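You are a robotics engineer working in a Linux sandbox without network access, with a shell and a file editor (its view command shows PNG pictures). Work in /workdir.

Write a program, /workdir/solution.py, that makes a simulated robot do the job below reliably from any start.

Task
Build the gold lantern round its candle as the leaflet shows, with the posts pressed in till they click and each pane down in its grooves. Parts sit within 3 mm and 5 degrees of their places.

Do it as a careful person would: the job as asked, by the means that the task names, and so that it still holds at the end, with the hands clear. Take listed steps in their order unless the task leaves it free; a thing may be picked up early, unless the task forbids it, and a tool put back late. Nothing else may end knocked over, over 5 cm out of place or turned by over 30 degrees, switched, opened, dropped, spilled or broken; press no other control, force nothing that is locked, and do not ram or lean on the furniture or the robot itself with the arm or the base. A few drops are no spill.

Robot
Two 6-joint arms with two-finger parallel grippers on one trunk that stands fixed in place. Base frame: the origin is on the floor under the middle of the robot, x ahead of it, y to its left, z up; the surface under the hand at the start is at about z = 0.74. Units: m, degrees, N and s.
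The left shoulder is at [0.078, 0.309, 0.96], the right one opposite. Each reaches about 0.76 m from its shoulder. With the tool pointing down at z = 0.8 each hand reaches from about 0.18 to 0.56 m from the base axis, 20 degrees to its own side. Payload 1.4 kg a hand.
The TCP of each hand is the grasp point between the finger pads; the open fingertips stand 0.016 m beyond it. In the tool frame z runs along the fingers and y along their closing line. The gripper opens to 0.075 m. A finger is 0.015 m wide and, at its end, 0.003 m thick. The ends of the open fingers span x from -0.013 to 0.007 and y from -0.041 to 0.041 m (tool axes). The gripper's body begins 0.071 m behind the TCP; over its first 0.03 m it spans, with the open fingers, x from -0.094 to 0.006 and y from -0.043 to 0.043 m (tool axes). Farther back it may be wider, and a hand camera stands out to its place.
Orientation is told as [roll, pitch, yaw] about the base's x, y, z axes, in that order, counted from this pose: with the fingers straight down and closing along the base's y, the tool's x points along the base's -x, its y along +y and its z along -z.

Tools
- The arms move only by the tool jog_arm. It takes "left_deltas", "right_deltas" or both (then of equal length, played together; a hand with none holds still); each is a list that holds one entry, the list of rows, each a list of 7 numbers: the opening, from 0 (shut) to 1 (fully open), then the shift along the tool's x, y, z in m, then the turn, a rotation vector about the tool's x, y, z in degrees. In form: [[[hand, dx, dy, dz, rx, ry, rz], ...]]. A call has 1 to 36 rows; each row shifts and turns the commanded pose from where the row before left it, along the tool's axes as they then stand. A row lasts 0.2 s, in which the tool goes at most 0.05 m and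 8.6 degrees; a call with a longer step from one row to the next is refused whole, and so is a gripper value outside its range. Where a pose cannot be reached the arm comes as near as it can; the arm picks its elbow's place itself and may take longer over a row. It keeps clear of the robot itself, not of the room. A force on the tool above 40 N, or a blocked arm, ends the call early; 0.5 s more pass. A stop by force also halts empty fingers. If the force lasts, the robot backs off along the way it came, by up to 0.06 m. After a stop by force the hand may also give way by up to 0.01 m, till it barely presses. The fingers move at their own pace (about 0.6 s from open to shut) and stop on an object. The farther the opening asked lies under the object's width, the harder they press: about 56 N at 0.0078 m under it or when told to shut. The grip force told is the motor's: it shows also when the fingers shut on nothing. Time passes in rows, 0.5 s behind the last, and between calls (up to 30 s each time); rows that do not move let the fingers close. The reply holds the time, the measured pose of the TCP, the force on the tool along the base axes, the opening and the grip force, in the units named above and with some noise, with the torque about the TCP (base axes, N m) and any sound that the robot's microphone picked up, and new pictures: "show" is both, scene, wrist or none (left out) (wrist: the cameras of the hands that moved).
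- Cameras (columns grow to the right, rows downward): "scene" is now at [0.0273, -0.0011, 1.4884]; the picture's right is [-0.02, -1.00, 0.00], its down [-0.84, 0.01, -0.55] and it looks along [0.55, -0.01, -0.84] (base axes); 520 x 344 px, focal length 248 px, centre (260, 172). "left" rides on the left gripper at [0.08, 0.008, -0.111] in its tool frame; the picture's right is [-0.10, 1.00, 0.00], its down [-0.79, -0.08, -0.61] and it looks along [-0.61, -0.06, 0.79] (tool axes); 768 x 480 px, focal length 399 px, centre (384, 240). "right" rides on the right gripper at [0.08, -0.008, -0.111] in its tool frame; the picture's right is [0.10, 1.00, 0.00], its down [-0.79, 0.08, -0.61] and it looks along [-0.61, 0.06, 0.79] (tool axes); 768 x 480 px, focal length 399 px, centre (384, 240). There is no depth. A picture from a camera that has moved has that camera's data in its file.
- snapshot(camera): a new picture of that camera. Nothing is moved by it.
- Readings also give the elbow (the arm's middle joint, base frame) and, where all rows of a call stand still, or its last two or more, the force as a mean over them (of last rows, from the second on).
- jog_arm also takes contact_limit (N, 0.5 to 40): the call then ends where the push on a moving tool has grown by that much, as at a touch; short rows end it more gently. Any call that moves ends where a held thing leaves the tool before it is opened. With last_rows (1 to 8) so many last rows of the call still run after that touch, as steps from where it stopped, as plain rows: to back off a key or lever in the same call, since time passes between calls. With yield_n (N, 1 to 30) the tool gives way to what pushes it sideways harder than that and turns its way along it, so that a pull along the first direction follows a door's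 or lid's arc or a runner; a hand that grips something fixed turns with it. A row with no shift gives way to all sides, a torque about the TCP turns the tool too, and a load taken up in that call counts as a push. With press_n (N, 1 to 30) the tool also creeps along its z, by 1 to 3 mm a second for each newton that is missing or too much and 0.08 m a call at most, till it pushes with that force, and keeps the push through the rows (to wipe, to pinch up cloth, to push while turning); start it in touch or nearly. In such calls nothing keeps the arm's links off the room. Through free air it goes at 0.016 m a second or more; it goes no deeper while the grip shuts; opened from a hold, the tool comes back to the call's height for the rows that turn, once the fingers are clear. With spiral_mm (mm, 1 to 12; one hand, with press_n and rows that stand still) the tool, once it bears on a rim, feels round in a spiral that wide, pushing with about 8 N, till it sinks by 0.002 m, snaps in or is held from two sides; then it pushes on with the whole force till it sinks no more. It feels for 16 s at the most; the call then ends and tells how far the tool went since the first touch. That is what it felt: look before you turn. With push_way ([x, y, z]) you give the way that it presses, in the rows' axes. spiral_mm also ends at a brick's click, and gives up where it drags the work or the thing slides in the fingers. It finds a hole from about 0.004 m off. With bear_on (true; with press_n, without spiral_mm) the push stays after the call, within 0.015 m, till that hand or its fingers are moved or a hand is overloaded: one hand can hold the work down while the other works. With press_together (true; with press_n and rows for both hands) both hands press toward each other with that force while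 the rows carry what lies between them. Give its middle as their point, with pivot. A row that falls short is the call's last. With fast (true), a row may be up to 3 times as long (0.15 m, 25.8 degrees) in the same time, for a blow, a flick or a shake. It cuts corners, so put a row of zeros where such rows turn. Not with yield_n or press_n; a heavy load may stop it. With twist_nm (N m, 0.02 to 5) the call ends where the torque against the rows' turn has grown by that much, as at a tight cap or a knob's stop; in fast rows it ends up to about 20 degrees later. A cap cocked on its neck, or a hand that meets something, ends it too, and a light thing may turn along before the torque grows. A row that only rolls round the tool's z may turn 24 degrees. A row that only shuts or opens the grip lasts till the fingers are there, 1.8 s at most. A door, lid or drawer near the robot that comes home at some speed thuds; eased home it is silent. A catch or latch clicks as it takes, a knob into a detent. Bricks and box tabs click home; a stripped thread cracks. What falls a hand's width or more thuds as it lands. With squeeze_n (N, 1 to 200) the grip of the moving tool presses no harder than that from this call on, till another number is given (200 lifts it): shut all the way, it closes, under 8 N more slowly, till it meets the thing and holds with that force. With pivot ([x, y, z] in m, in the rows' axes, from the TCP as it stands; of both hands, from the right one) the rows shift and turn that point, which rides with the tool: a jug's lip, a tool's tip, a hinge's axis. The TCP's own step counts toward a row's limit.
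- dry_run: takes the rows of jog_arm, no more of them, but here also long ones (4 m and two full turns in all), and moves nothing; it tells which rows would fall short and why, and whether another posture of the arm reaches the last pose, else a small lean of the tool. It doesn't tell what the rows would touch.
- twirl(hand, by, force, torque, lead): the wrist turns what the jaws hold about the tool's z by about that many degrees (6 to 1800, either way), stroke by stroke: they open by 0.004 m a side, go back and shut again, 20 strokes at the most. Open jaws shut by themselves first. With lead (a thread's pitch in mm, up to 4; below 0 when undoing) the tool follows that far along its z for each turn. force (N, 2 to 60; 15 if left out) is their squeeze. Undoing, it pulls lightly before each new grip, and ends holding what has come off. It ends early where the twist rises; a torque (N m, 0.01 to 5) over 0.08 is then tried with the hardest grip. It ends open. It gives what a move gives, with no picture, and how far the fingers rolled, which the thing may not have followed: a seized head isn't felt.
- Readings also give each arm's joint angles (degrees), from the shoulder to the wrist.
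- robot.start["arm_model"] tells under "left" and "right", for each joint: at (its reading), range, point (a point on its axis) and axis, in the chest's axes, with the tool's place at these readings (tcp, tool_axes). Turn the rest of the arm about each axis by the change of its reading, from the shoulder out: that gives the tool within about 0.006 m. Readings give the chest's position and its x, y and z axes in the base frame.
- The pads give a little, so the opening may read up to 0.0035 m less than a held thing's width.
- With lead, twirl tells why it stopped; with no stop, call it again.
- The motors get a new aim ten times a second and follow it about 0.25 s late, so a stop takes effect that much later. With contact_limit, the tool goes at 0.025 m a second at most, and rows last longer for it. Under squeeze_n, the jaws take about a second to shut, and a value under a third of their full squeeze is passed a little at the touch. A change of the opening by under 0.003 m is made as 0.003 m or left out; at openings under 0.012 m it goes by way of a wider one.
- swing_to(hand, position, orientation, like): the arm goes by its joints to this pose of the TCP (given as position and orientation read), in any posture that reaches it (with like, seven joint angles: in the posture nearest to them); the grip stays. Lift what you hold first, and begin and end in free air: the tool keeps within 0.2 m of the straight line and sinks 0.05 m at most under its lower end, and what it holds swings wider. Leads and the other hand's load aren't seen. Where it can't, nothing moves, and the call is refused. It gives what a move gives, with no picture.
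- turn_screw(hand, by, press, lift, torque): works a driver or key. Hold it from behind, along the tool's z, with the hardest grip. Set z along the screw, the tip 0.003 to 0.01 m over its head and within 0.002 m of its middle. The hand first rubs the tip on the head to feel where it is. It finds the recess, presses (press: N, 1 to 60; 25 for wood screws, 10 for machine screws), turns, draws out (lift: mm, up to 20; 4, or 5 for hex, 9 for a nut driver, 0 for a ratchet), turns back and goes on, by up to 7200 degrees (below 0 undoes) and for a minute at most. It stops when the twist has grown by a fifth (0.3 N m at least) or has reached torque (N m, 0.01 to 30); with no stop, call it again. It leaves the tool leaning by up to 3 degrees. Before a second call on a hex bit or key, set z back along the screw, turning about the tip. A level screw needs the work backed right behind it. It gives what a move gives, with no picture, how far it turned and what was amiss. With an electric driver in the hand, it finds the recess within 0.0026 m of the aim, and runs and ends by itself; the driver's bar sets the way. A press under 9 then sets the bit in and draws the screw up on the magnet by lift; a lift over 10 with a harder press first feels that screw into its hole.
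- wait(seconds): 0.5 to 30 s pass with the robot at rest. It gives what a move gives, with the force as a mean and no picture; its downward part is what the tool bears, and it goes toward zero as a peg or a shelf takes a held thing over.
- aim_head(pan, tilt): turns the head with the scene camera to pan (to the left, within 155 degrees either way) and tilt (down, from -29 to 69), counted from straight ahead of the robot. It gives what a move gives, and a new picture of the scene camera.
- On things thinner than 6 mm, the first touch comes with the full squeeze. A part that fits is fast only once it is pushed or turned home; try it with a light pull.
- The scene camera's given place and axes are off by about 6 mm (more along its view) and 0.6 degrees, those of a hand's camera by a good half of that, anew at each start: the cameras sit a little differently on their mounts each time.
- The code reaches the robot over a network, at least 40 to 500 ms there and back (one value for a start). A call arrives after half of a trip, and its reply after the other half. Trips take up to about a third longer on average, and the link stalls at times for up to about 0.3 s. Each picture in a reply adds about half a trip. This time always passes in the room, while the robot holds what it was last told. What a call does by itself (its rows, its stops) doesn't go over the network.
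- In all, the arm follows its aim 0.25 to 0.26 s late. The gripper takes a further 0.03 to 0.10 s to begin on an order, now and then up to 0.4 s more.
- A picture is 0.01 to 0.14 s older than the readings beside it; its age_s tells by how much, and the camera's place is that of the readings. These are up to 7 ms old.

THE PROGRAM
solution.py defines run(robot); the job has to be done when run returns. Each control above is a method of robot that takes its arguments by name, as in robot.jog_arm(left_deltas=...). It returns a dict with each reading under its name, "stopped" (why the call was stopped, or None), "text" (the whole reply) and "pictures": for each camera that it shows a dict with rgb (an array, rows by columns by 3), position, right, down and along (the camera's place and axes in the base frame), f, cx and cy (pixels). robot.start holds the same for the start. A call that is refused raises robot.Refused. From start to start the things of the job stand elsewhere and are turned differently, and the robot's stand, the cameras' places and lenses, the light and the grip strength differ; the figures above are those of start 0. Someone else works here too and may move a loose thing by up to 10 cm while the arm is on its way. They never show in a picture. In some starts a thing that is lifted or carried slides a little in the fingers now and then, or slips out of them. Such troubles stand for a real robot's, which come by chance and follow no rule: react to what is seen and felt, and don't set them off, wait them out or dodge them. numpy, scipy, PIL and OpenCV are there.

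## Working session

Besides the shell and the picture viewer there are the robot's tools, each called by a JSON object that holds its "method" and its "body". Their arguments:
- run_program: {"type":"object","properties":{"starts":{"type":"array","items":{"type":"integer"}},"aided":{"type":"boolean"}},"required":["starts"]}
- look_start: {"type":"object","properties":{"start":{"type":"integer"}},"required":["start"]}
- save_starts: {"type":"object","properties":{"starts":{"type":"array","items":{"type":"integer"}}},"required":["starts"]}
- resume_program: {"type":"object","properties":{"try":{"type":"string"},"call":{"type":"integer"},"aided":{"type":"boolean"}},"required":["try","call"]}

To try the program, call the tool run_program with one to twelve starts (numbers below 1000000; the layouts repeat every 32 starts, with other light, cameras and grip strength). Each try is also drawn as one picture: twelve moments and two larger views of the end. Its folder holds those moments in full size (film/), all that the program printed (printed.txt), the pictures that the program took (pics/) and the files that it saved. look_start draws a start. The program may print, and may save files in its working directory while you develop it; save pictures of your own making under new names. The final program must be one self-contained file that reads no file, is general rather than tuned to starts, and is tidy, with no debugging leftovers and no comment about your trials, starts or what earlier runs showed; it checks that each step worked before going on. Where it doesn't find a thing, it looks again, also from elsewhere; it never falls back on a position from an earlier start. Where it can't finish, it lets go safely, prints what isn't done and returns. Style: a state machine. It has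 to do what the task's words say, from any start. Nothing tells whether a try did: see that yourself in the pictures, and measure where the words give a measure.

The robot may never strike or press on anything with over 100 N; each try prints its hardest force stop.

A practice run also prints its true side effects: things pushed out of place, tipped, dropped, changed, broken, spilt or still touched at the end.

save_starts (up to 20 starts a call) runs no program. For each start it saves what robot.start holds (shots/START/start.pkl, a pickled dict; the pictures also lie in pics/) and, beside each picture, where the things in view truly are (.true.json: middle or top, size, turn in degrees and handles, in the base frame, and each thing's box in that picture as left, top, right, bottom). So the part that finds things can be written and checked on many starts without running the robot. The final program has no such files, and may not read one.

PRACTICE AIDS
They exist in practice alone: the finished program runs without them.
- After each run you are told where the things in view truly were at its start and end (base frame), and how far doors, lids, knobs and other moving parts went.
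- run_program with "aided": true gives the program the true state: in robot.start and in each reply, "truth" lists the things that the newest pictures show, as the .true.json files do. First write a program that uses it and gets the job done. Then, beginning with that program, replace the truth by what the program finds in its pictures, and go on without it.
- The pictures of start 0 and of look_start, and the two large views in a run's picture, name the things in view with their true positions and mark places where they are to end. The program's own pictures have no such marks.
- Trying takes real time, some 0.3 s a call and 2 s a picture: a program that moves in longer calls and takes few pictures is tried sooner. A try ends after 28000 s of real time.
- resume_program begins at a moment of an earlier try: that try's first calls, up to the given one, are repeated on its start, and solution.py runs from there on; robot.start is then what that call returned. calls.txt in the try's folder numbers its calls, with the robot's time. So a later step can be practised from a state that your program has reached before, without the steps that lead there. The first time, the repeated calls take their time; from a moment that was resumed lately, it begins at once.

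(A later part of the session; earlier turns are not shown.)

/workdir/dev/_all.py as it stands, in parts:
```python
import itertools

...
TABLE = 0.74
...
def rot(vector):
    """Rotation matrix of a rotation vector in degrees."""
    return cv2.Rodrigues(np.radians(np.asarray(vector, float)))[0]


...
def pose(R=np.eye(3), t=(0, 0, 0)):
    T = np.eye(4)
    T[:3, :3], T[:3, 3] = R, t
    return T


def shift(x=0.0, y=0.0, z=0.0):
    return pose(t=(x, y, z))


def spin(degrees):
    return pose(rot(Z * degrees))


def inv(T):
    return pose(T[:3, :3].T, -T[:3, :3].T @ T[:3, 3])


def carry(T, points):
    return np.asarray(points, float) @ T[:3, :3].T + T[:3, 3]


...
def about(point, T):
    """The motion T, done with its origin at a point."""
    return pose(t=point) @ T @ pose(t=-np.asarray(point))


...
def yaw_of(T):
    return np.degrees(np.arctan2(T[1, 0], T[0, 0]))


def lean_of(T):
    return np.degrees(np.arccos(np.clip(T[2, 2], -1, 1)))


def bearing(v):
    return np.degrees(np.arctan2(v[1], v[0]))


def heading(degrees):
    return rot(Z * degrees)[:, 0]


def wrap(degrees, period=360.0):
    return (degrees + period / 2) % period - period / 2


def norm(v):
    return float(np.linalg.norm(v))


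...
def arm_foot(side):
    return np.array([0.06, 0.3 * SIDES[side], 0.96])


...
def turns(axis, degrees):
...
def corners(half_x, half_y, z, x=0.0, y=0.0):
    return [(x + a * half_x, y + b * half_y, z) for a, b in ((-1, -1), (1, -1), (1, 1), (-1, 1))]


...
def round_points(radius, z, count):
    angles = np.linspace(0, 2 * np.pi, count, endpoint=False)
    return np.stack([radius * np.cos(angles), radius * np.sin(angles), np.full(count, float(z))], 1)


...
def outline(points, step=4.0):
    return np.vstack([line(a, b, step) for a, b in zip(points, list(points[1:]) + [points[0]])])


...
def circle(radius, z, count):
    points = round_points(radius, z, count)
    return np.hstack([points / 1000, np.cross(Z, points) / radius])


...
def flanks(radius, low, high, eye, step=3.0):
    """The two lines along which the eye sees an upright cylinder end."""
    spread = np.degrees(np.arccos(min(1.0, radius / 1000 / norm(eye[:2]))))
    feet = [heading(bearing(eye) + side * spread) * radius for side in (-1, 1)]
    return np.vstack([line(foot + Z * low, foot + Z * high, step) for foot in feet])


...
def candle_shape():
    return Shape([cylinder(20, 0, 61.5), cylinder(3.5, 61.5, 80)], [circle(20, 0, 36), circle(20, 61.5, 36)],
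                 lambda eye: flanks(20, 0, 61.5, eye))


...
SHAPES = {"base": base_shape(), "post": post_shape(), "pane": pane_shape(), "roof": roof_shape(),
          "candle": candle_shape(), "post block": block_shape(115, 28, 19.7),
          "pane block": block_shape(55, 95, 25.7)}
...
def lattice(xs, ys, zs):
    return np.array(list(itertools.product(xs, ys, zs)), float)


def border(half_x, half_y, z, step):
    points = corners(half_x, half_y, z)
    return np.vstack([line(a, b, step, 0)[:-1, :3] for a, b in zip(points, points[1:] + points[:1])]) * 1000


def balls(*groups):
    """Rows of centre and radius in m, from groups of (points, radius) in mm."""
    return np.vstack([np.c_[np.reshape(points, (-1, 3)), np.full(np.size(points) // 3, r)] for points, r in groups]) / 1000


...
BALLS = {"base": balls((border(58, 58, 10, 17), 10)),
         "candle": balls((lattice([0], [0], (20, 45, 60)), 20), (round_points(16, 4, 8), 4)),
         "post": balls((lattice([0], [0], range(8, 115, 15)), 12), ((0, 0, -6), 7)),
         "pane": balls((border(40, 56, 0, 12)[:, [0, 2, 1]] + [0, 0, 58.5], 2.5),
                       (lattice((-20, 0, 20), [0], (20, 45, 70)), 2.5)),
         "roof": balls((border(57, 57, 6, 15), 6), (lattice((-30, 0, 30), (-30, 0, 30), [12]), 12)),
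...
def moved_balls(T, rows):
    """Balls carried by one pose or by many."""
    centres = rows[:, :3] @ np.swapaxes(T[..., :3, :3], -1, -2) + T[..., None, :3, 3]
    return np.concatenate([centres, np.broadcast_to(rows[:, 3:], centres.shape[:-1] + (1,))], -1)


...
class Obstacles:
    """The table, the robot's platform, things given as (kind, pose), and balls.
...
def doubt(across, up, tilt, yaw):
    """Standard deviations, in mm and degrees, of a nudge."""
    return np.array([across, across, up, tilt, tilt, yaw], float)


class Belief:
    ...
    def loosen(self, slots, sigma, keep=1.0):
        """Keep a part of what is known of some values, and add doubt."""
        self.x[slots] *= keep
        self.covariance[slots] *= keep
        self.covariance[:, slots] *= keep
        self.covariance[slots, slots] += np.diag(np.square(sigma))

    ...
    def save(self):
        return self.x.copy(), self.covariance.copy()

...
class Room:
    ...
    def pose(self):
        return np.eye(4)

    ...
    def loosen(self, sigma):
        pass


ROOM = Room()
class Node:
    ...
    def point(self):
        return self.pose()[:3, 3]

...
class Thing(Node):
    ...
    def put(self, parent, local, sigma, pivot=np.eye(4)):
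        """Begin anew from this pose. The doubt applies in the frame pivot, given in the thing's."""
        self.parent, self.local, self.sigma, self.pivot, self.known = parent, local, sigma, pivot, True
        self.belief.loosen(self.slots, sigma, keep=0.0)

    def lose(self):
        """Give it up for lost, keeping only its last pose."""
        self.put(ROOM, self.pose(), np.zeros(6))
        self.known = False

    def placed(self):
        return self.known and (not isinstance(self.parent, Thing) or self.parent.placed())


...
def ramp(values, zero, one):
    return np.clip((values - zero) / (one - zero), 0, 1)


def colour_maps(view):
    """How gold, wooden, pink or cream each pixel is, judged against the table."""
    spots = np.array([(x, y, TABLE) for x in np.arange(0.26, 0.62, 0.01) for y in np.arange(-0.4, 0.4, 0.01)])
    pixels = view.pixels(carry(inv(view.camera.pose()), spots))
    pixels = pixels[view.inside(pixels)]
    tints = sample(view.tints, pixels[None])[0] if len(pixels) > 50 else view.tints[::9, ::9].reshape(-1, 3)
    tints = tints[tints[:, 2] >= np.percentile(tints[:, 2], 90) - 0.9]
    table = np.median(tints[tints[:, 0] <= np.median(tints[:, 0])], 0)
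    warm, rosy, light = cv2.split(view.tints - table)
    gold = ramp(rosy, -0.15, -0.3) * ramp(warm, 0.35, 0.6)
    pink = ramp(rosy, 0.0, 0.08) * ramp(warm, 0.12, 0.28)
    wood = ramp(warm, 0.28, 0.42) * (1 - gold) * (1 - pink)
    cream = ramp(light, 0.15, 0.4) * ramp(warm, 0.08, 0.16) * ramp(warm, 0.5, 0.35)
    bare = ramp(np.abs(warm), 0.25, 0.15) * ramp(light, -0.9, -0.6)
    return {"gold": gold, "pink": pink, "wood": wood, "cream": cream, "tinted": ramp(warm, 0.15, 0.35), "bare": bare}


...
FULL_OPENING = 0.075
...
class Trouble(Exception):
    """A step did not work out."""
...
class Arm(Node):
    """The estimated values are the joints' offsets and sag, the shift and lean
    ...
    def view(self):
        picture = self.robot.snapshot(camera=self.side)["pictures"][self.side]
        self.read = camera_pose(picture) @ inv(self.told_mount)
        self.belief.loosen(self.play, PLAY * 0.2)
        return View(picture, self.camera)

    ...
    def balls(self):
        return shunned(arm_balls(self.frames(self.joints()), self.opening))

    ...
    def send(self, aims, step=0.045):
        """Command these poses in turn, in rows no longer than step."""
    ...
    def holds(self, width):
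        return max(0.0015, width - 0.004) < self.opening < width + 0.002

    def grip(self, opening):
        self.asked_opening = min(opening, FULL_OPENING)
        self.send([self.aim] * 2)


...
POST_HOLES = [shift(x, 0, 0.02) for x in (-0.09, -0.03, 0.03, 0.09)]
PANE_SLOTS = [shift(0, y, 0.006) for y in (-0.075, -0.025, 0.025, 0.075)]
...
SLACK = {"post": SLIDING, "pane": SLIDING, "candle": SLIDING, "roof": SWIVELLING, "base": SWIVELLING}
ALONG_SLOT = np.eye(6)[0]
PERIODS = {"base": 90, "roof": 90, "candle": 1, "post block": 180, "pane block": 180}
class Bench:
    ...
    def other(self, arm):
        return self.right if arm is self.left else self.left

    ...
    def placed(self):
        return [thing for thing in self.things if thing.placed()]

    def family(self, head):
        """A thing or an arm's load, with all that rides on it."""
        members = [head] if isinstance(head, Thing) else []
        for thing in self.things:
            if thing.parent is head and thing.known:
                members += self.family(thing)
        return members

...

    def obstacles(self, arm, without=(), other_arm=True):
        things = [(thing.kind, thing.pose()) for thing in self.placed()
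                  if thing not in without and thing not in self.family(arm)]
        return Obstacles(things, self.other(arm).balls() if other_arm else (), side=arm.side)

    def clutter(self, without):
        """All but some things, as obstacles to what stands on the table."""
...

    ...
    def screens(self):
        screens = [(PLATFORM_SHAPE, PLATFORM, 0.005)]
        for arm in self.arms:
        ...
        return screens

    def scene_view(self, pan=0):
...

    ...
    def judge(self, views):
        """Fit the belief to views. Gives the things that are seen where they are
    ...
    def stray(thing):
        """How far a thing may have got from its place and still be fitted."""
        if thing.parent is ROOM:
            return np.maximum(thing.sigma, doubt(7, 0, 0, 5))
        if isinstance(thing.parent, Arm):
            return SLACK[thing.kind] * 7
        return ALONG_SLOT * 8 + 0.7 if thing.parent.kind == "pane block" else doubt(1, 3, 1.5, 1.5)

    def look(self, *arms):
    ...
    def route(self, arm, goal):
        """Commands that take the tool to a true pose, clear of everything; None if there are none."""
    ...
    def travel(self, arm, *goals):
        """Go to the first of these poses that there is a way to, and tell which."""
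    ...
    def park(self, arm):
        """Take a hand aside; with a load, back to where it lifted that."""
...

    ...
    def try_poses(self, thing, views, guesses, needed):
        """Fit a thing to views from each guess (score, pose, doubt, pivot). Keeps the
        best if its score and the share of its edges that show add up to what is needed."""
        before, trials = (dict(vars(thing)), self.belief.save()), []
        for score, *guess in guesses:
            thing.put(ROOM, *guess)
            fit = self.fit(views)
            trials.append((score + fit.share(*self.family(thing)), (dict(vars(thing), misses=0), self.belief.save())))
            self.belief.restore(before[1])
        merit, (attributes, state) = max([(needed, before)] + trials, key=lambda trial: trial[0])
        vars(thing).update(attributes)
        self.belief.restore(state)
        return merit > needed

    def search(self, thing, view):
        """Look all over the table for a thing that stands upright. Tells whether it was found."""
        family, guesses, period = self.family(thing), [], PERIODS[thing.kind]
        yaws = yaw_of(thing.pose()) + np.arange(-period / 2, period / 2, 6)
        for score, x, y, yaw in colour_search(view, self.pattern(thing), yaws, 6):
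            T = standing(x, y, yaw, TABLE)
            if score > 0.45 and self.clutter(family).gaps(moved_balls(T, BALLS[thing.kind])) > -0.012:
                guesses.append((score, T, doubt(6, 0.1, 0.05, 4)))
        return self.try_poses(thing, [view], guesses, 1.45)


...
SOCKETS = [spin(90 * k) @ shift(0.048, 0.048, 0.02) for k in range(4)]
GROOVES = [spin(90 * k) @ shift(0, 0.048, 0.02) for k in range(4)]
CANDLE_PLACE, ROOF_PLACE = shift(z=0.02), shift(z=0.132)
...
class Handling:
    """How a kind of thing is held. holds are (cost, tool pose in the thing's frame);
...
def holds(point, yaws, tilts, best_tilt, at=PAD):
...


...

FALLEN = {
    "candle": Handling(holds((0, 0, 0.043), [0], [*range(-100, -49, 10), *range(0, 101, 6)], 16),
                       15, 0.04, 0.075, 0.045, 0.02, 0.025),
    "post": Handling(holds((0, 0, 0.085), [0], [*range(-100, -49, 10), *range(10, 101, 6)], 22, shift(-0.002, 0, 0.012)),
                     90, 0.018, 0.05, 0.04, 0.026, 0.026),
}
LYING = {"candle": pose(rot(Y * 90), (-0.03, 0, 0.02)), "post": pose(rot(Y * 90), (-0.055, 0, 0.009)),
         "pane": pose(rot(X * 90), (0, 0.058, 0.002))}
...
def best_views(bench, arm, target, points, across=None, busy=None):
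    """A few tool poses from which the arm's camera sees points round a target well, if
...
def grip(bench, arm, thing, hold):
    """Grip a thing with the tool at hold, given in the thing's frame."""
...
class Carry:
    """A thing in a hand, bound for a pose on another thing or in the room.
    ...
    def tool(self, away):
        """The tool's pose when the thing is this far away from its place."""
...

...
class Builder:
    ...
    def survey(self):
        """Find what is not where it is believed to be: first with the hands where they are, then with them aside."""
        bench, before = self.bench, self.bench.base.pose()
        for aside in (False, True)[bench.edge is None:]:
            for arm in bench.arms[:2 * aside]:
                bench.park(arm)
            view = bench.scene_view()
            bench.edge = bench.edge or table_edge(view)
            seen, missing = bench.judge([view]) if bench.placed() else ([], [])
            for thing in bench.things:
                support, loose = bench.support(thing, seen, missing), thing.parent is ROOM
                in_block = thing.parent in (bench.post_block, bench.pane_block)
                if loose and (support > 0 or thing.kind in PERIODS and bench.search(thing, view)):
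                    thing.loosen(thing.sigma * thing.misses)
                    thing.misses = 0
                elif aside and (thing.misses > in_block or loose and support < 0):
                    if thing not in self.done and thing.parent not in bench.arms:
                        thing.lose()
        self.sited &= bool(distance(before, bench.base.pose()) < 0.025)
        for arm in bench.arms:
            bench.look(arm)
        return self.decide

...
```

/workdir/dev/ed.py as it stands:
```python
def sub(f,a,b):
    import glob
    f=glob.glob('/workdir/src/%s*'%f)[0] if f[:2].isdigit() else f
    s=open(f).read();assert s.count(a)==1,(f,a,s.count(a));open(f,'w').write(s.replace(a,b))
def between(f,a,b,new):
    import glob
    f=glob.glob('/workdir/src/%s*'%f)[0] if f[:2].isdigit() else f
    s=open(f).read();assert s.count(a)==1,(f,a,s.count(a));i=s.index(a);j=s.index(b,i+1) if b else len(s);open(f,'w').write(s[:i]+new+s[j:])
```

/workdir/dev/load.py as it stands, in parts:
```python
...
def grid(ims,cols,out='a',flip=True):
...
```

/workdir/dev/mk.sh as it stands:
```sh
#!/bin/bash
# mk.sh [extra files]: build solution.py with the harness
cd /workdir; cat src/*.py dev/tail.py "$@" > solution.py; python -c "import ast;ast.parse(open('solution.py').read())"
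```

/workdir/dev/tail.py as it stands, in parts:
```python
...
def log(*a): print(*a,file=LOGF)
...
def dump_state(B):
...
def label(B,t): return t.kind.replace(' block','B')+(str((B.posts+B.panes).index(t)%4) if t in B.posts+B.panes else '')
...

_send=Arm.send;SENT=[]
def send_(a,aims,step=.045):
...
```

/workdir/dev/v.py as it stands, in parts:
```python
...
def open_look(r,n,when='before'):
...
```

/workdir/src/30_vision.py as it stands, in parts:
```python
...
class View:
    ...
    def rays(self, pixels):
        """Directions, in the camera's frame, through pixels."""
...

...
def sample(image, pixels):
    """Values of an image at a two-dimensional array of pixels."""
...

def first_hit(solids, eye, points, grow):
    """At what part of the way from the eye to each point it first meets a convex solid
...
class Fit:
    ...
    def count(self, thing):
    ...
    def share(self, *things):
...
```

```bash
cd /workdir/dev && python v.py 024_5 23,27,29,58
```

```text
(no output)
```

View /workdir/view/a.png

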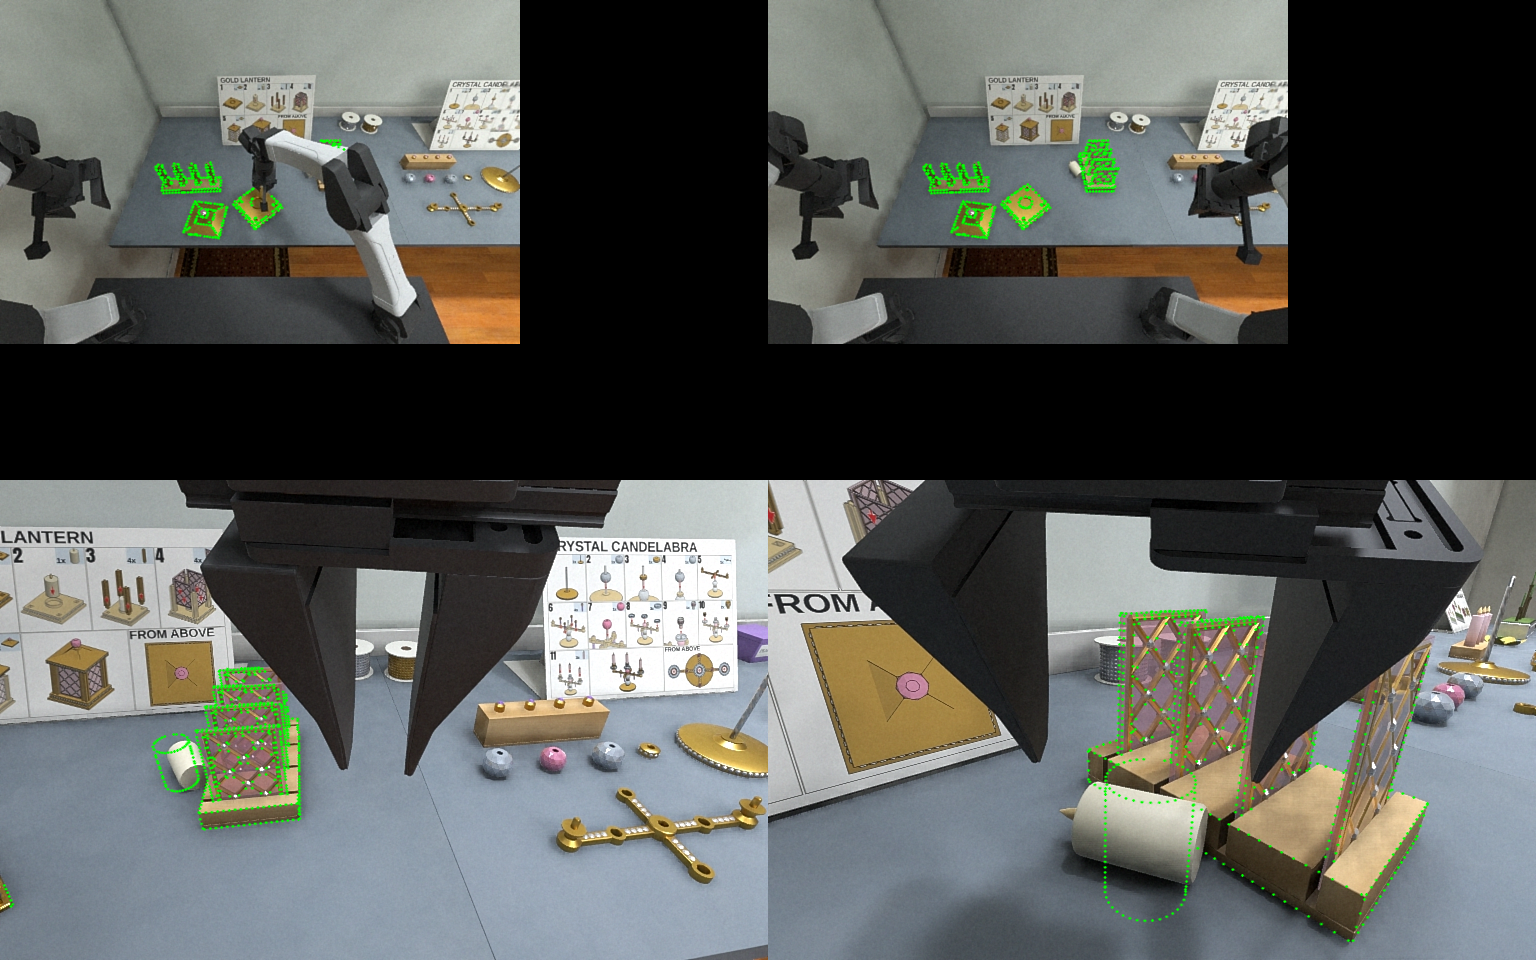

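```bash
cd /workdir/dev && cat > ../src/58_hunt.py <<'E'
# --------------------------------------------------------------------------
# Hunting for a thing that is lost, and may have fallen
# --------------------------------------------------------------------------
# A thing's colour, its middle, and points (mm) that fill its outline.
BODIES = {"candle": ("wax", 0.031, np.vstack([round_points(15, z, 8) for z in (4, 22, 40, 58)])),
          "post": ("gold", 0.054, np.vstack([corners(5, 5, z) for z in range(-8, 120, 14)])),
          "pane": ("trellis", 0.0585, lattice(range(-39, 40, 13), [0], range(4, 117, 18))),
          "roof": ("gold", 0.012, np.vstack([border(57, 57, 8, 20), border(30, 30, 20, 30)]))}
FLIP = pose(rot(Y * 180))


class Clue:
    """What a picture tells of a lost thing: where its colour shows without a known
    thing to account for it, and how far each pixel sees."""

    def __init__(self, bench, view, kind):
        camera, colour = view.camera.pose(), BODIES[kind][0]
        self.view, self.back, self.step = view, inv(camera), view.size[0] // 190
        columns, rows = (np.arange(0, size, self.step) for size in view.size)
        pixels = np.stack(np.meshgrid(columns, rows), -1)
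        far = carry(camera, view.rays(pixels.reshape(-1, 2)) * 2)

        def depths(screens):
            parts = [first_hit(shape.solids, carry(inv(T), camera[:3, 3]), carry(inv(T), far), margin)
                     for shape, T, margin in screens]
            return np.min(parts + [np.ones(len(far))], 0).reshape(pixels.shape[:2]) * 2

        alike = [thing for thing in bench.placed() if thing.kind == kind or colour == "gold"]
        self.depth = depths(bench.screens() + [(thing.shape, thing.pose(), 0.002) for thing in bench.placed()])
        explained = depths([(thing.shape, thing.pose(), 0.004) for thing in alike]) < 2
        match = sample(cv2.blur(colour_maps(view)[colour], (self.step, self.step)), pixels) * 1.6 - 0.6
        self.match = np.where(explained, np.minimum(match, 0.1), match)

    def support(self, points):
        """From 1 down to -0.6, how well sets of points show the colour. What is hidden counts 0."""
        seen = carry(self.back, points)
        cells = np.rint(self.view.pixels(seen) / self.step).astype(int)
        i, j = np.clip(cells, 0, np.array(self.match.shape[::-1]) - 1).T
        shown = (cells.T[0] == i) & (cells.T[1] == j) & (seen.T[2] > 0.03) & (seen.T[2] < self.depth[j, i] + 0.01)
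        return (self.match[j, i] * shown).mean(0)


def support_for(kind, clues, poses):
    points = moved_balls(poses, balls((BODIES[kind][2], 0)))[..., :3]
    return sum(clue.support(points) for clue in clues)


def likeliest_poses(bench, thing, clues):
    """Poses that the clues speak for, the best first, each some way from the others.
    They touch something, and rather lie flat, and near where the thing was last."""
    middle, random, others = shift(z=BODIES[thing.kind][1]), bench.random, bench.clutter([thing])
    others.floor = TABLE
    rests = [np.eye(4)] * (thing.kind in PERIODS) + [LYING[thing.kind]] * (thing.kind in LYING)
    rests = np.array([rest @ middle for rest in rests])
    low, high = (bench.edge, -0.6, 0, 0, 0, -180, 0), (0.72, 0.6, 0, 0, 0, 180, len(rests))

    def poses(values):
        T = turns(2, values[:, 5]) @ rests[values[:, 6].astype(int)]
        T[:, :3, :3] = Rotation.from_rotvec(values[:, 3:6] * [1, 1, 0], degrees=True).as_matrix() @ T[:, :3, :3]
        T[:, :3, 3] = values[:, :3] + (T[:, 2:3, 3] + TABLE) * Z
        return T @ inv(middle)

    def scores(values):
        T, tilt = poses(values), np.hypot(values[:, 3], values[:, 4])
        gaps = others.gaps(moved_balls(T, BALLS[thing.kind]))
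        unlikely = ramp(np.abs(gaps), 0.004, 0.03) + ramp(tilt, 0, 8) * 0.08 + tilt / 600
        unlikely += np.linalg.norm(values[:, :2] - thing.point()[:2], axis=1) / 2
        return support_for(thing.kind, clues, T) / np.sqrt(len(clues)) - unlikely

    values = random.uniform(low, high, (16000, 7))
    values[:4000, :2] = thing.point()[:2] + random.normal(size=(4000, 2)) * 0.08
    values[::4, 2:5] = random.uniform((0, -50, -50), (0.05, 50, 50), (4000, 3))
    merits, best = scores(values), []
    for _ in range(12):
        best.append(values[merits.argmax()])
        merits[np.linalg.norm((values - best[-1])[:, :2], axis=1) < 0.02] = -np.inf
    best = np.array(best)
    for size in np.geomspace(1, 0.08, 16):
        steps = random.normal(size=(len(best), 100, 7)) * size * [0.02, 0.02, 0.015, 15, 15, 30, 0]
        steps *= random.random(steps.shape) < 0.6
        steps[:, 0] = 0
        tried = np.clip(best[:, None] + steps, (bench.edge, -0.6, 0, -90, -90, -999, 0), (0.72, 0.6, 0.2, 90, 90, 999, 9))
        merits = scores(tried.reshape(-1, 7)).reshape(len(best), -1)
        best, merits = tried[np.arange(len(best)), merits.argmax(1)], merits.max(1)
    return poses(best[np.argsort(-merits)])
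E
python - <<'E'
from ed import *
sub('32','''    return {"gold": gold, "pink": pink, "wood": wood, "cream": cream, "tinted": ramp(warm, 0.15, 0.35), "bare": bare}''',
'''    wax = ramp(light, -0.4, 0.0) * ramp(warm, 0.08, 0.16) * ramp(warm, 0.5, 0.35) * (1 - pink)
    return {"gold": gold, "pink": pink, "wood": wood, "cream": cream, "wax": wax, "trellis": np.maximum(pink, gold / 2),
            "tinted": ramp(warm, 0.15, 0.35), "bare": bare}''')
E
cat > hv.py <<'E'
from v import *
def clue_im(c,p):
    m=cv2.resize(c.match.astype(np.float32),tuple(c.view.size),interpolation=cv2.INTER_NEAREST)
    im=p['rgb'][...,::-1].astype(np.float32)*.5;im[...,1]+=np.clip(m,0,1)*127;im[...,2]+=(m>-.05)*(m<.11)*60
    return im.astype(np.uint8)
def draw_pose(im,c,kind,T,col):
    for u in c.view.pixels(carry(c.back@T,SHAPES[kind].edges[:,:3])): cv2.circle(im,(int(u[0]),int(u[1])),1,col,-1)
if __name__=='__main__':
    r,name=sys.argv[1:3];clues=[];P=[]
    for n in map(int,sys.argv[3].split(',')):
        B,V,Ps,L=open_look(r,n,'after');th=[t for t in B.things if label(B,t)==name][0];th.lose()
        t=time.time();clues+=[Clue(B,v,th.kind) for v in V];P+=Ps;print('clue s',time.time()-t)
    t=time.time();T=likeliest_poses(B,th,clues);print('s',time.time()-t)
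    for k in T[:6]: print(k[:3,3]*1000,k[:3,2],[round(float(support_for(th.kind,[c],k[None])[0]),2) for c in clues])
    ims=[]
    for c,p in zip(clues,P):
        im=clue_im(c,p);draw_pose(im,c,th.kind,T[0],(0,0,255));ims.append(im if c.view.size[0]<600 else im[::-1,::-1])
    grid(ims,2,flip=False)
E
python hv.py 024_5 candle 27,28,29,58
```

```text
clue s 0.3652982711791992
clue s 0.1665356159210205
clue s 0.1683516502380371
clue s 0.1685786247253418
s 0.43752408027648926
[ 588.62 -222.59  764.53] [0.88 0.48 0.01] [0.95, 0.0, 0.64, 0.84]
[ 644.61 -195.18  761.96] [-0.94 -0.33  0.1 ] [0.99, 0.0, 0.85, 0.75]
[ 638.54 -197.86  754.57] [-0.8  -0.16  0.58] [0.96, 0.0, 0.97, 0.55]
[389.74 599.98 743.84] [0. 0. 1.] [0.95, 1.0, 0.0, 0.0]
[389.99 600.   741.23] [0. 0. 1.] [0.95, 1.0, 0.0, 0.0]
[384.78 600.   741.27] [0. 0. 1.] [0.95, 1.0, 0.0, 0.0]
```

View /workdir/view/a.png

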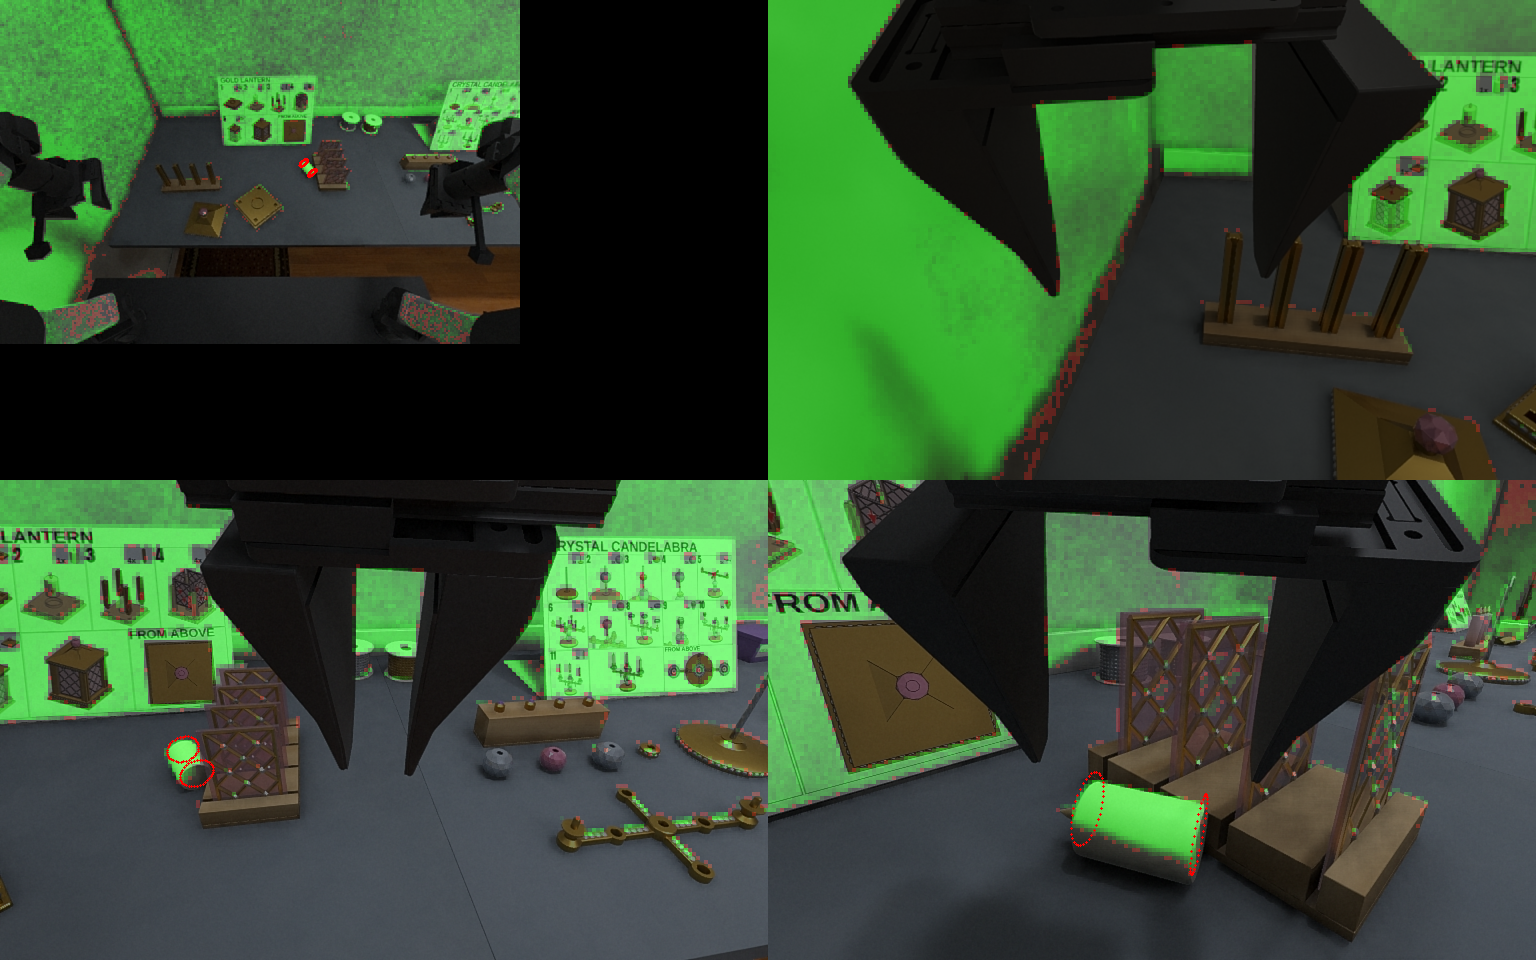

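```bash
cd /workdir/dev && cat > ../src/58_hunt.py <<'E'
# --------------------------------------------------------------------------
# Hunting for a thing that is lost, and may have fallen
# --------------------------------------------------------------------------
# A thing's colour, the height of its middle, and points (mm) that fill its outline.
BODIES = {"candle": ("wax", 0.031, np.vstack([round_points(15, z, 8) for z in (4, 22, 40, 58)])),
          "post": ("gold", 0.0535, np.vstack([corners(5, 5, z) for z in range(-8, 120, 14)])),
          "pane": ("trellis", 0.0585, lattice(range(-39, 40, 13), [0], range(4, 117, 18))),
          "roof": ("gold", 0.012, np.vstack([border(57, 57, 8, 20), border(30, 30, 20, 30)])),
          "base": ("gold", 0.01, np.vstack([border(60, 60, 15, 20), border(30, 30, 20, 30)])),
          "post block": ("wood", 0.01, border(110, 23, 15, 18)),
          "pane block": ("wood", 0.013, border(50, 90, 20, 18))}


class Clue:
    """What a picture tells of a lost thing: where its colour shows without a known
    thing to account for it, and how far each pixel sees."""

    def __init__(self, bench, view, kind):
        camera, colour = view.camera.pose(), BODIES[kind][0]
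        self.view, self.back, self.step = view, inv(camera), view.size[0] // 190
        pixels = np.stack(np.meshgrid(*(np.arange(0, size, self.step) for size in view.size)), -1)
        far = carry(camera, view.rays(pixels.reshape(-1, 2)) * 2)

        def depths(screens):
            parts = [first_hit(shape.solids, carry(inv(T), camera[:3, 3]), carry(inv(T), far), margin)
                     for shape, T, margin in screens]
            return np.min(parts + [np.ones(len(far))], 0).reshape(pixels.shape[:2]) * 2

        alike = [thing for thing in bench.placed() if thing.kind == kind or colour in ("gold", "wood")]
        self.depth = depths(bench.screens() + [(thing.shape, thing.pose(), 0.002) for thing in bench.placed()])
        explained = depths([(thing.shape, thing.pose(), 0.004) for thing in alike]) < 2
        match = sample(cv2.blur(colour_maps(view)[colour], (self.step, self.step)), pixels) * 1.6 - 0.6
        self.match = np.where(explained, np.minimum(match, 0.1), match)

    def matches(self, points):
        """From 1 down to -0.6, how well points show the colour. What is hidden counts 0."""
        seen = carry(self.back, points)
        cells = np.rint(self.view.pixels(seen) / self.step).astype(int)
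        within = np.clip(cells, 0, np.array(self.match.shape[::-1]) - 1)
        cell, depth = (within[..., 1], within[..., 0]), seen[..., 2]
        return self.match[cell] * ((cells == within).all(-1) & (depth > 0.03) & (depth < self.depth[cell] + 0.01))


def backing(kind, clues, poses):
    """How much the clues speak for each pose: the colour should show on the thing, but not all round it."""
    body = BODIES[kind][2]
    points = moved_balls(poses, balls((body, 0)))[..., :3]
    halo = points.mean(1)[:, None] + round_points(np.linalg.norm(body - body.mean(0), axis=1).max() + 30, 0, 10) / 1000
    scores = [clue.matches(points).mean(1) - np.maximum(clue.matches(halo), 0).mean(1) for clue in clues]
    return np.sum(scores, 0) / np.sqrt(len(clues))


def likeliest_poses(bench, thing, clues, refuted):
    """Poses that the clues speak for, the best first. They touch something, keep away
    from refuted points, and rather lie flat and near where the thing was last."""
    middle, random, others = shift(z=BODIES[thing.kind][1]), bench.random, bench.clutter([thing])
    others.floor = TABLE
    rests = [np.eye(4)] * (thing.kind in PERIODS) + ([LYING[thing.kind]] if thing.kind in LYING else [])
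    rests = np.array(rests) @ middle

    def poses(values):
        """Values are x, y, the height over a flat rest, two leans, the yaw and the rest's number."""
        T = turns(2, values[:, 5]) @ rests[values[:, 6].astype(int)]
        T[:, :3, :3] = Rotation.from_rotvec(values[:, 3:6] * [1, 1, 0], degrees=True).as_matrix() @ T[:, :3, :3]
        T[:, :3, 3] = values[:, :3] + (T[:, 2:3, 3] + TABLE) * Z
        return T @ inv(middle)

    def scores(values):
        T, lean = poses(values), np.hypot(values[:, 3], values[:, 4])
        gaps = others.gaps(moved_balls(T, BALLS[thing.kind]))
        unlikely = ramp(np.abs(gaps), 0.004, 0.03) + ramp(lean, 0, 8) * 0.08 + lean / 600 + np.abs(values[:, 2])
        unlikely += np.linalg.norm(values[:, :2] - thing.point()[:2], axis=1) / 2
        unlikely += (values[:, 0] < bench.edge) | (values[:, 0] > 0.72) | (np.abs(values[:, 1]) > 0.6)
        for point in refuted:
            unlikely += ramp(np.linalg.norm(values[:, :2] - point[:2], axis=1), 0.07, 0.03) * 0.6
        return backing(thing.kind, clues, T) - unlikely

    values = random.uniform((bench.edge, -0.6, 0, 0, 0, -180, 0), (0.72, 0.6, 0, 0, 0, 180, len(rests)), (16000, 7))
    values[:6000, :2] = thing.point()[:2] + random.normal(size=(6000, 2)) * 0.07
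    values[:4000, 2:5] = random.uniform((0, -60, -60), (0.06, 60, 60), (4000, 3))
    values[:800, 2:5] = random.uniform((0, -15, -15), (0.16, 15, 15), (800, 3))
    merits, best = scores(values), np.zeros((12, 7))
    for k in range(len(best)):
        best[k] = values[merits.argmax()]
        merits[np.linalg.norm((values - best[k]) * [1, 1, 1, 0, 0, 0.0005, 1], axis=1) < 0.025] = -np.inf
    for size in np.geomspace(1, 0.08, 20):
        steps = random.normal(size=(len(best), 100, 7)) * size * [0.02, 0.02, 0.015, 15, 15, 30, 0]
        steps *= (random.random(steps.shape) < 0.6) * (np.arange(100) > 0)[:, None]
        merits = scores((best[:, None] + steps).reshape(-1, 7)).reshape(len(best), -1)
        best, merits = best + steps[np.arange(len(best)), merits.argmax(1)], merits.max(1)
    best = best[np.argsort(-merits)]
    flat = (np.hypot(best[:, 3], best[:, 4]) < 7) & (best[:, 2] < 0.008)
    best[flat, 2:5] = 0
    return poses(best), flat


def free_places(bench, thing):
    """The places made for a thing that no other one is in, as (parent, pose on it)."""
    places = {"candle": [(bench.base, [CANDLE_PLACE])], "roof": [(bench.base, [ROOF_PLACE])],
              "post": [(bench.base, SOCKETS), (bench.post_block, POST_HOLES)],
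              "pane": [(bench.base, GROOVES), (bench.pane_block, PANE_SLOTS)]}.get(thing.kind, [])
    return [(parent, place) for parent, spots in places for place in spots if parent.placed() and not any(
        other is not thing and norm(other.local[:3, 3] - place[:3, 3]) < 0.01 for other in bench.family(parent)[1:])]


def pose_guesses(bench, thing, clues, refuted):
    """What to try for a lost thing, as (parent, pose on it, doubt, pivot)."""
    middle, guesses = Z * BODIES[thing.kind][1], []
    for T, flat in list(zip(*likeliest_poses(bench, thing, clues, refuted)))[:4]:
        if thing.kind not in LYING:
            turn = wrap(yaw_of(T) - yaw_of(thing.pose()), PERIODS[thing.kind])
            T = T @ spin(yaw_of(thing.pose()) + turn - yaw_of(T))
        sigma = doubt(4, 0.7, 0.7, 4) if flat else doubt(4, 4, 5, 5)
        for end in (np.eye(4), about(middle, pose(rot(Y * 180))))[:1 + (thing.kind in FALLEN and lean_of(T) > 45)]:
            guesses.append((ROOM, T @ end, sigma, pose((T @ end)[:3, :3].T, middle)))
    for parent, place in free_places(bench, thing):
        if norm((parent.pose() @ place)[:2, 3] - thing.point()[:2]) < 0.04:
            guesses.append((parent, place, bench.stray_in(parent), np.eye(4)))
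    return guesses


def look_over(bench, points):
    """Views of some points: from each free hand, crosswise, and from the head."""
    arms, across = [arm for arm in bench.arms if not bench.family(arm)], None
    for arm in sorted(arms, key=lambda arm: norm(points.mean(0) - arm_foot(arm.side))):
        arm.asked_opening = FULL_OPENING
        with contextlib.suppress(Trouble):
            bench.travel(arm, *best_views(bench, arm, points.mean(0), points, across))
            across = heading(bearing(points.mean(0) - arm.camera.point()))
    views = [bench.scene_view()] + [arm.view() for arm in arms]
    bench.judge(views)
    return views


def hunt(bench, thing):
    """Look for a lost thing all round with the head, then closely at the likeliest places."""
    clues, refuted = [Clue(bench, bench.scene_view(pan), thing.kind) for pan in (25, -25)], []
    for attempt in range(6):
        points = carry(likeliest_poses(bench, thing, clues, refuted)[0][0], BODIES[thing.kind][2] / 1000)
        views = look_over(bench, points + Z * 0.005)
        clues += [Clue(bench, view, thing.kind) for view in views]
        guesses = [(backing(thing.kind, clues[-len(views):], (guess[0].pose() @ guess[1])[None])[0], *guess)
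                   for guess in pose_guesses(bench, thing, clues, refuted)]
        guesses = [(min(score, 0.6) / 2 + 0.1 * (guess[0] is not ROOM), *guess) for score, *guess in guesses]
        if bench.try_poses(thing, views, guesses, 0.85):
            thing.misses = 0
            return
        refuted += [points.mean(0)] * (attempt % 2)
    raise Trouble(f"the {thing.kind} is not found")


E
python - <<'E'
from ed import *
sub('00','import itertools','import contextlib\nimport itertools')
sub('48',"""        if isinstance(thing.parent, Arm):
            return SLACK[thing.kind] * 7
        return ALONG_SLOT * 8 + 0.7 if thing.parent.kind == "pane block" else doubt(1, 3, 1.5, 1.5)
""","""        return SLACK[thing.kind] * 7 if isinstance(thing.parent, Arm) else Bench.stray_in(thing.parent)

    @staticmethod
    def stray_in(holder):
        return ALONG_SLOT * 8 + 0.7 if holder.kind == "pane block" else doubt(1, 3, 1.5, 1.5)
""")
sub('48',"(score, pose, doubt, pivot)","(score, parent, pose, doubt, pivot)")
sub('48',"thing.put(ROOM, *guess)","thing.put(*guess)")
sub('48',"(dict(vars(thing), misses=0), self.belief.save())","(dict(vars(thing)), self.belief.save())")
sub('48',"guesses.append((score, T, doubt(6, 0.1, 0.05, 4)))","guesses.append((score, ROOM, T, doubt(6, 0.1, 0.05, 4)))")
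sub('48',"""        return Obstacles(things, self.other(arm).balls() if other_arm else (), side=arm.side)
""","""        obstacles = Obstacles(things, self.other(arm).balls() if other_arm else (), side=arm.side)
        obstacles.floor += 0.07 * (len(self.placed()) < len(self.things) and not self.family(arm))
        return obstacles
""")
sub('48','''    def obstacles(self, arm, without=(), other_arm=True):
''','''    def obstacles(self, arm, without=(), other_arm=True):
        """What an arm has to keep clear of. While a thing is lost, an empty hand stays well over the table."""
''')
sub('28','''        self.put(ROOM, self.pose(), np.zeros(6))
        self.known = False''','''        self.put(ROOM, self.pose(), np.zeros(6))
        self.known, self.misses = False, 2''')
between('60',"                support, loose = bench.support","        self.sited &=",'''                support, loose = bench.support(thing, seen, missing), thing.parent is ROOM
                if loose and thing.misses < 2 and (support > 0 or thing.kind in PERIODS and bench.search(thing, view)):
                    thing.loosen(thing.sigma * thing.misses)
                elif aside and (thing.misses > 1 or loose and support < 0):
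                    if thing not in self.done and thing.parent not in bench.arms:
                        thing.lose()
''')
sub('24',"lambda eye: flanks(20, 0, 61.5, eye))","lambda eye: np.vstack([flanks(20, 0, 61.5, eye), flanks(3, 63, 77, eye, 1.5)]))")
between('52','FALLEN = {','LYING =','''FALLEN = {
    "candle": Handling(holds((0, 0, 0.04), [0], range(-176, 180, 8), 16), 15, 0.04, 0.075, 0.045, 0.02, 0.025),
    "post": Handling(holds((0, 0, 0.085), [0], range(-176, 180, 8), 22, shift(-0.002, 0, 0.012)),
                     90, 0.018, 0.05, 0.04, 0.026, 0.026),
}
''')
sub('/workdir/dev/tail.py',"_send=Arm.send;","""_try=Bench.try_poses
def try_(B,thing,views,guesses,needed):
    fits=[];f0=Bench.fit
    def ff(B,v,t=None): fits.append((f0(B,v,t),thing.pose()));return fits[-1][0]
    before=dump_state(B);Bench.fit=ff;r=_try(B,thing,views,guesses,needed);Bench.fit=f0
    if len(views)>1:
        pickle.dump(dict(before=before,after=dump_state(B),pics=B.robot.pics[-len(views):]),open('look_%03d.pkl'%(B.robot.n+5000),'wb'))
        for g,(f,T) in zip(guesses,fits): log('     TRY',label(B,thing),'%.2f'%g[0],'%d/%.2f'%(f.count(thing),f.share(thing)),'place' if g[1] is not ROOM else '',carry(T,Z*BODIES[thing.kind][1])*1000,T[:3,2])
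        log('%4d'%B.robot.n,'t FOUND' if r else 't NOTFOUND',carry(thing.pose(),Z*BODIES[thing.kind][1])*1000,thing.pose()[:3,2])
    return r
Bench.try_poses=try_
DROPS={}
_arrive=Carry.arrive
def arrive_(j):
    k=j.thing.kind;todo=DROPS.get(k)
    part=todo.pop(0) if todo else None
    if part is None: return _arrive(j)
    j.bench.park(j.bench.other(j.arm));a=j.arm
    aims=j.bench.route(a,j.tool(shift(z=j.handling.rise+.014))) or j.bench.route(a,j.tool(shift(z=j.handling.rise)))
    n=int(round(part*len(aims)))
    if n: a.send(aims[:n])
    a.grip(a.handling.opening+.02);a.send([a.aim]*5);a.grip(0.0);log('%4d'%a.robot.n,'t DROPPED',k,j.thing.point()*1000)
    raise Trouble('dropped on purpose')
Carry.arrive=arrive_
_send=Arm.send;""")
E
sed -i 's/T=likeliest_poses(B,th,clues)/T=likeliest_poses(B,th,clues,[])[0]/; s/support_for/backing/' hv.py; python hv.py 024_5 candle 27 && echo "DROPS={'candle':[.5],'post':[.3,None,.8,None,.6,None,.0],'roof':[.7]}" > x_drop.py && ./mk.sh dev/x_drop.py
```

```text
clue s 0.4247746467590332
s 0.4310009479522705
[ 590.34 -222.33  760.  ] [0.87 0.49 0.  ] [0.94]
[ 646.09 -196.62  760.  ] [-0.94 -0.35  0.  ] [0.91]
[ 643.67 -196.36  760.  ] [-0.95 -0.32  0.  ] [0.91]
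[ 619.82 -206.27  741.94] [-0.19  0.15  0.97] [0.99]
[ 620.47 -207.67  740.88] [-0.18  0.17  0.97] [0.99]
[ 613.34 -214.31  741.53] [-0.15  0.28  0.95] [0.99]
```

{"method": "run_program", "body": {"starts": [0,7], "aided": true}}

```text
start 0: the program ran to its end; ended at 373 s after 299 calls; force stops 0; side effects: none; picture: runs/025_start0/film.png
truly, at the start (base frame, m): lantern base middle [0.507, -0.085, 0.754], turned 8.0 degrees; lantern candle middle [0.47, 0.077, 0.78], turned 45.0 degrees; lantern roof middle [0.458, 0.224, 0.776], turned -162.0 degrees; trellis pane middle [0.307, -0.315, 0.804], turned -96.0 degrees; trellis pane middle [0.357, -0.32, 0.804], turned -96.0 degrees; trellis pane middle [0.407, -0.325, 0.804], turned -96.0 degrees; trellis pane middle [0.456, -0.33, 0.804], turned -96.0 degrees; lantern post middle [0.635, 0.245, 0.813], turned -90.0 degrees; lantern post middle [0.636, 0.185, 0.813], turned -90.0 degrees; lantern post middle [0.636, 0.125, 0.813], turned -90.0 degrees; lantern post middle [0.636, 0.065, 0.813], turned -90.0 degrees; slotted block middle [0.382, -0.323, 0.753], turned -96.0 degrees
truly, at the end (base frame, m): lantern base middle [0.339, -0.083, 0.754], turned -12.0 degrees; lantern candle middle [0.34, -0.084, 0.8], turned -89.0 degrees; lantern roof middle [0.458, 0.224, 0.776], turned -162.0 degrees; trellis pane middle [0.307, -0.315, 0.804], turned -96.0 degrees; trellis pane middle [0.357, -0.32, 0.804], turned -96.0 degrees; trellis pane middle [0.407, -0.325, 0.804], turned -96.0 degrees; trellis pane middle [0.456, -0.33, 0.804], turned -96.0 degrees; lantern post middle [0.458, -0.178, 0.749], turned 18.0 degrees; lantern post middle [0.636, 0.185, 0.813], turned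 -90.0 degrees; lantern post middle [0.636, 0.125, 0.813], turned -90.0 degrees; lantern post middle [0.636, 0.065, 0.813], turned -90.0 degrees; slotted block middle [0.382, -0.323, 0.753], turned -96.0 degrees; large crystal ball middle [0.51, -0.625, 0.757], turned -90.0 degrees
49 set_candle Trouble: dropped on purpose
The candle has slipped out of the fingers.
120 set_post Trouble: dropped on purpose
The post has slipped out of the fingers.
202 set_post Trouble: dropped on purpose
212 set_post Trouble: the post is not seen where it should be
224 set_post Trouble: dropped on purpose
234 set_post Trouble: the post is not seen where it should be
245 set_post Trouble: dropped on purpose
256 set_post Trouble: the post is not seen where it should be
269 set_post Trouble: the post is not seen where it should be
280 set_post Trouble: the post is not seen where it should be
291 set_post Trouble: the post is not seen where it should be
Trouble: the post is not seen where it should be
Not done: post (4), pane (4), roof (1)
calls 299 pics 125 real s 372 cpu 43

start 7: the program ran to its end; ended at 860 s after 653 calls; force stops 1, the hardest at 40 N; side effects: none; picture: runs/025_start7/film.png
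truly, at the start (base frame, m): lantern base middle [0.49, -0.167, 0.754], turned 59.0 degrees; lantern candle middle [0.442, 0.015, 0.78], turned -29.0 degrees; lantern roof middle [0.324, 0.282, 0.776], turned 71.0 degrees; trellis pane middle [0.341, -0.42, 0.804], turned -80.0 degrees; trellis pane middle [0.39, -0.411, 0.804], turned -80.0 degrees; trellis pane middle [0.44, -0.403, 0.804], turned -80.0 degrees; trellis pane middle [0.489, -0.395, 0.804], turned -80.0 degrees; lantern post middle [0.577, 0.244, 0.813], turned -101.0 degrees; lantern post middle [0.565, 0.185, 0.813], turned -101.0 degrees; lantern post middle [0.553, 0.127, 0.813], turned -101.0 degrees; lantern post middle [0.541, 0.068, 0.813], turned -101.0 degrees; slotted block middle [0.415, -0.407, 0.753], turned -80.0 degrees; post block middle [0.559, 0.156, 0.75], turned -101.0 degrees
truly, at the end (base frame, m): lantern base middle [0.321, -0.09, 0.754], turned 94.0 degrees; lantern candle middle [0.322, -0.09, 0.8], turned 90.0 degrees; lantern roof middle [0.324, 0.282, 0.776], turned 71.0 degrees; trellis pane middle [0.341, -0.42, 0.804], turned -80.0 degrees; trellis pane middle [0.39, -0.411, 0.804], turned -80.0 degrees; trellis pane middle [0.44, -0.403, 0.804], turned -80.0 degrees; trellis pane middle [0.489, -0.395, 0.804], turned -80.0 degrees; lantern post middle [0.455, -0.103, 0.749], turned 168.0 degrees; lantern post middle [0.565, 0.185, 0.813], turned -100.0 degrees; lantern post middle [0.553, 0.127, 0.813], turned -101.0 degrees; lantern post middle [0.541, 0.068, 0.813], turned -101.0 degrees; slotted block middle [0.415, -0.407, 0.753], turned -80.0 degrees; large crystal ball middle [0.46, -0.675, 0.757], turned -90.0 degrees
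52 set_candle Trouble: dropped on purpose
The candle has slipped out of the fingers.
152 set_post Trouble: dropped on purpose
The post has slipped out of the fingers.
214 find Trouble: the post is not found
278 find Trouble: the post is not found
342 find Trouble: the post is not found
402 find Trouble: the post is not found
465 find Trouble: the post is not found
541 set_post Trouble: dropped on purpose
The post has slipped out of the fingers.
582 set_post Trouble: the fingers missed the post
616 set_post Trouble: the fingers missed the post
646 set_post Trouble: the fingers missed the post
Not done: post (4), pane (4), roof (1)
calls 653 pics 278 real s 805 cpu 241
```

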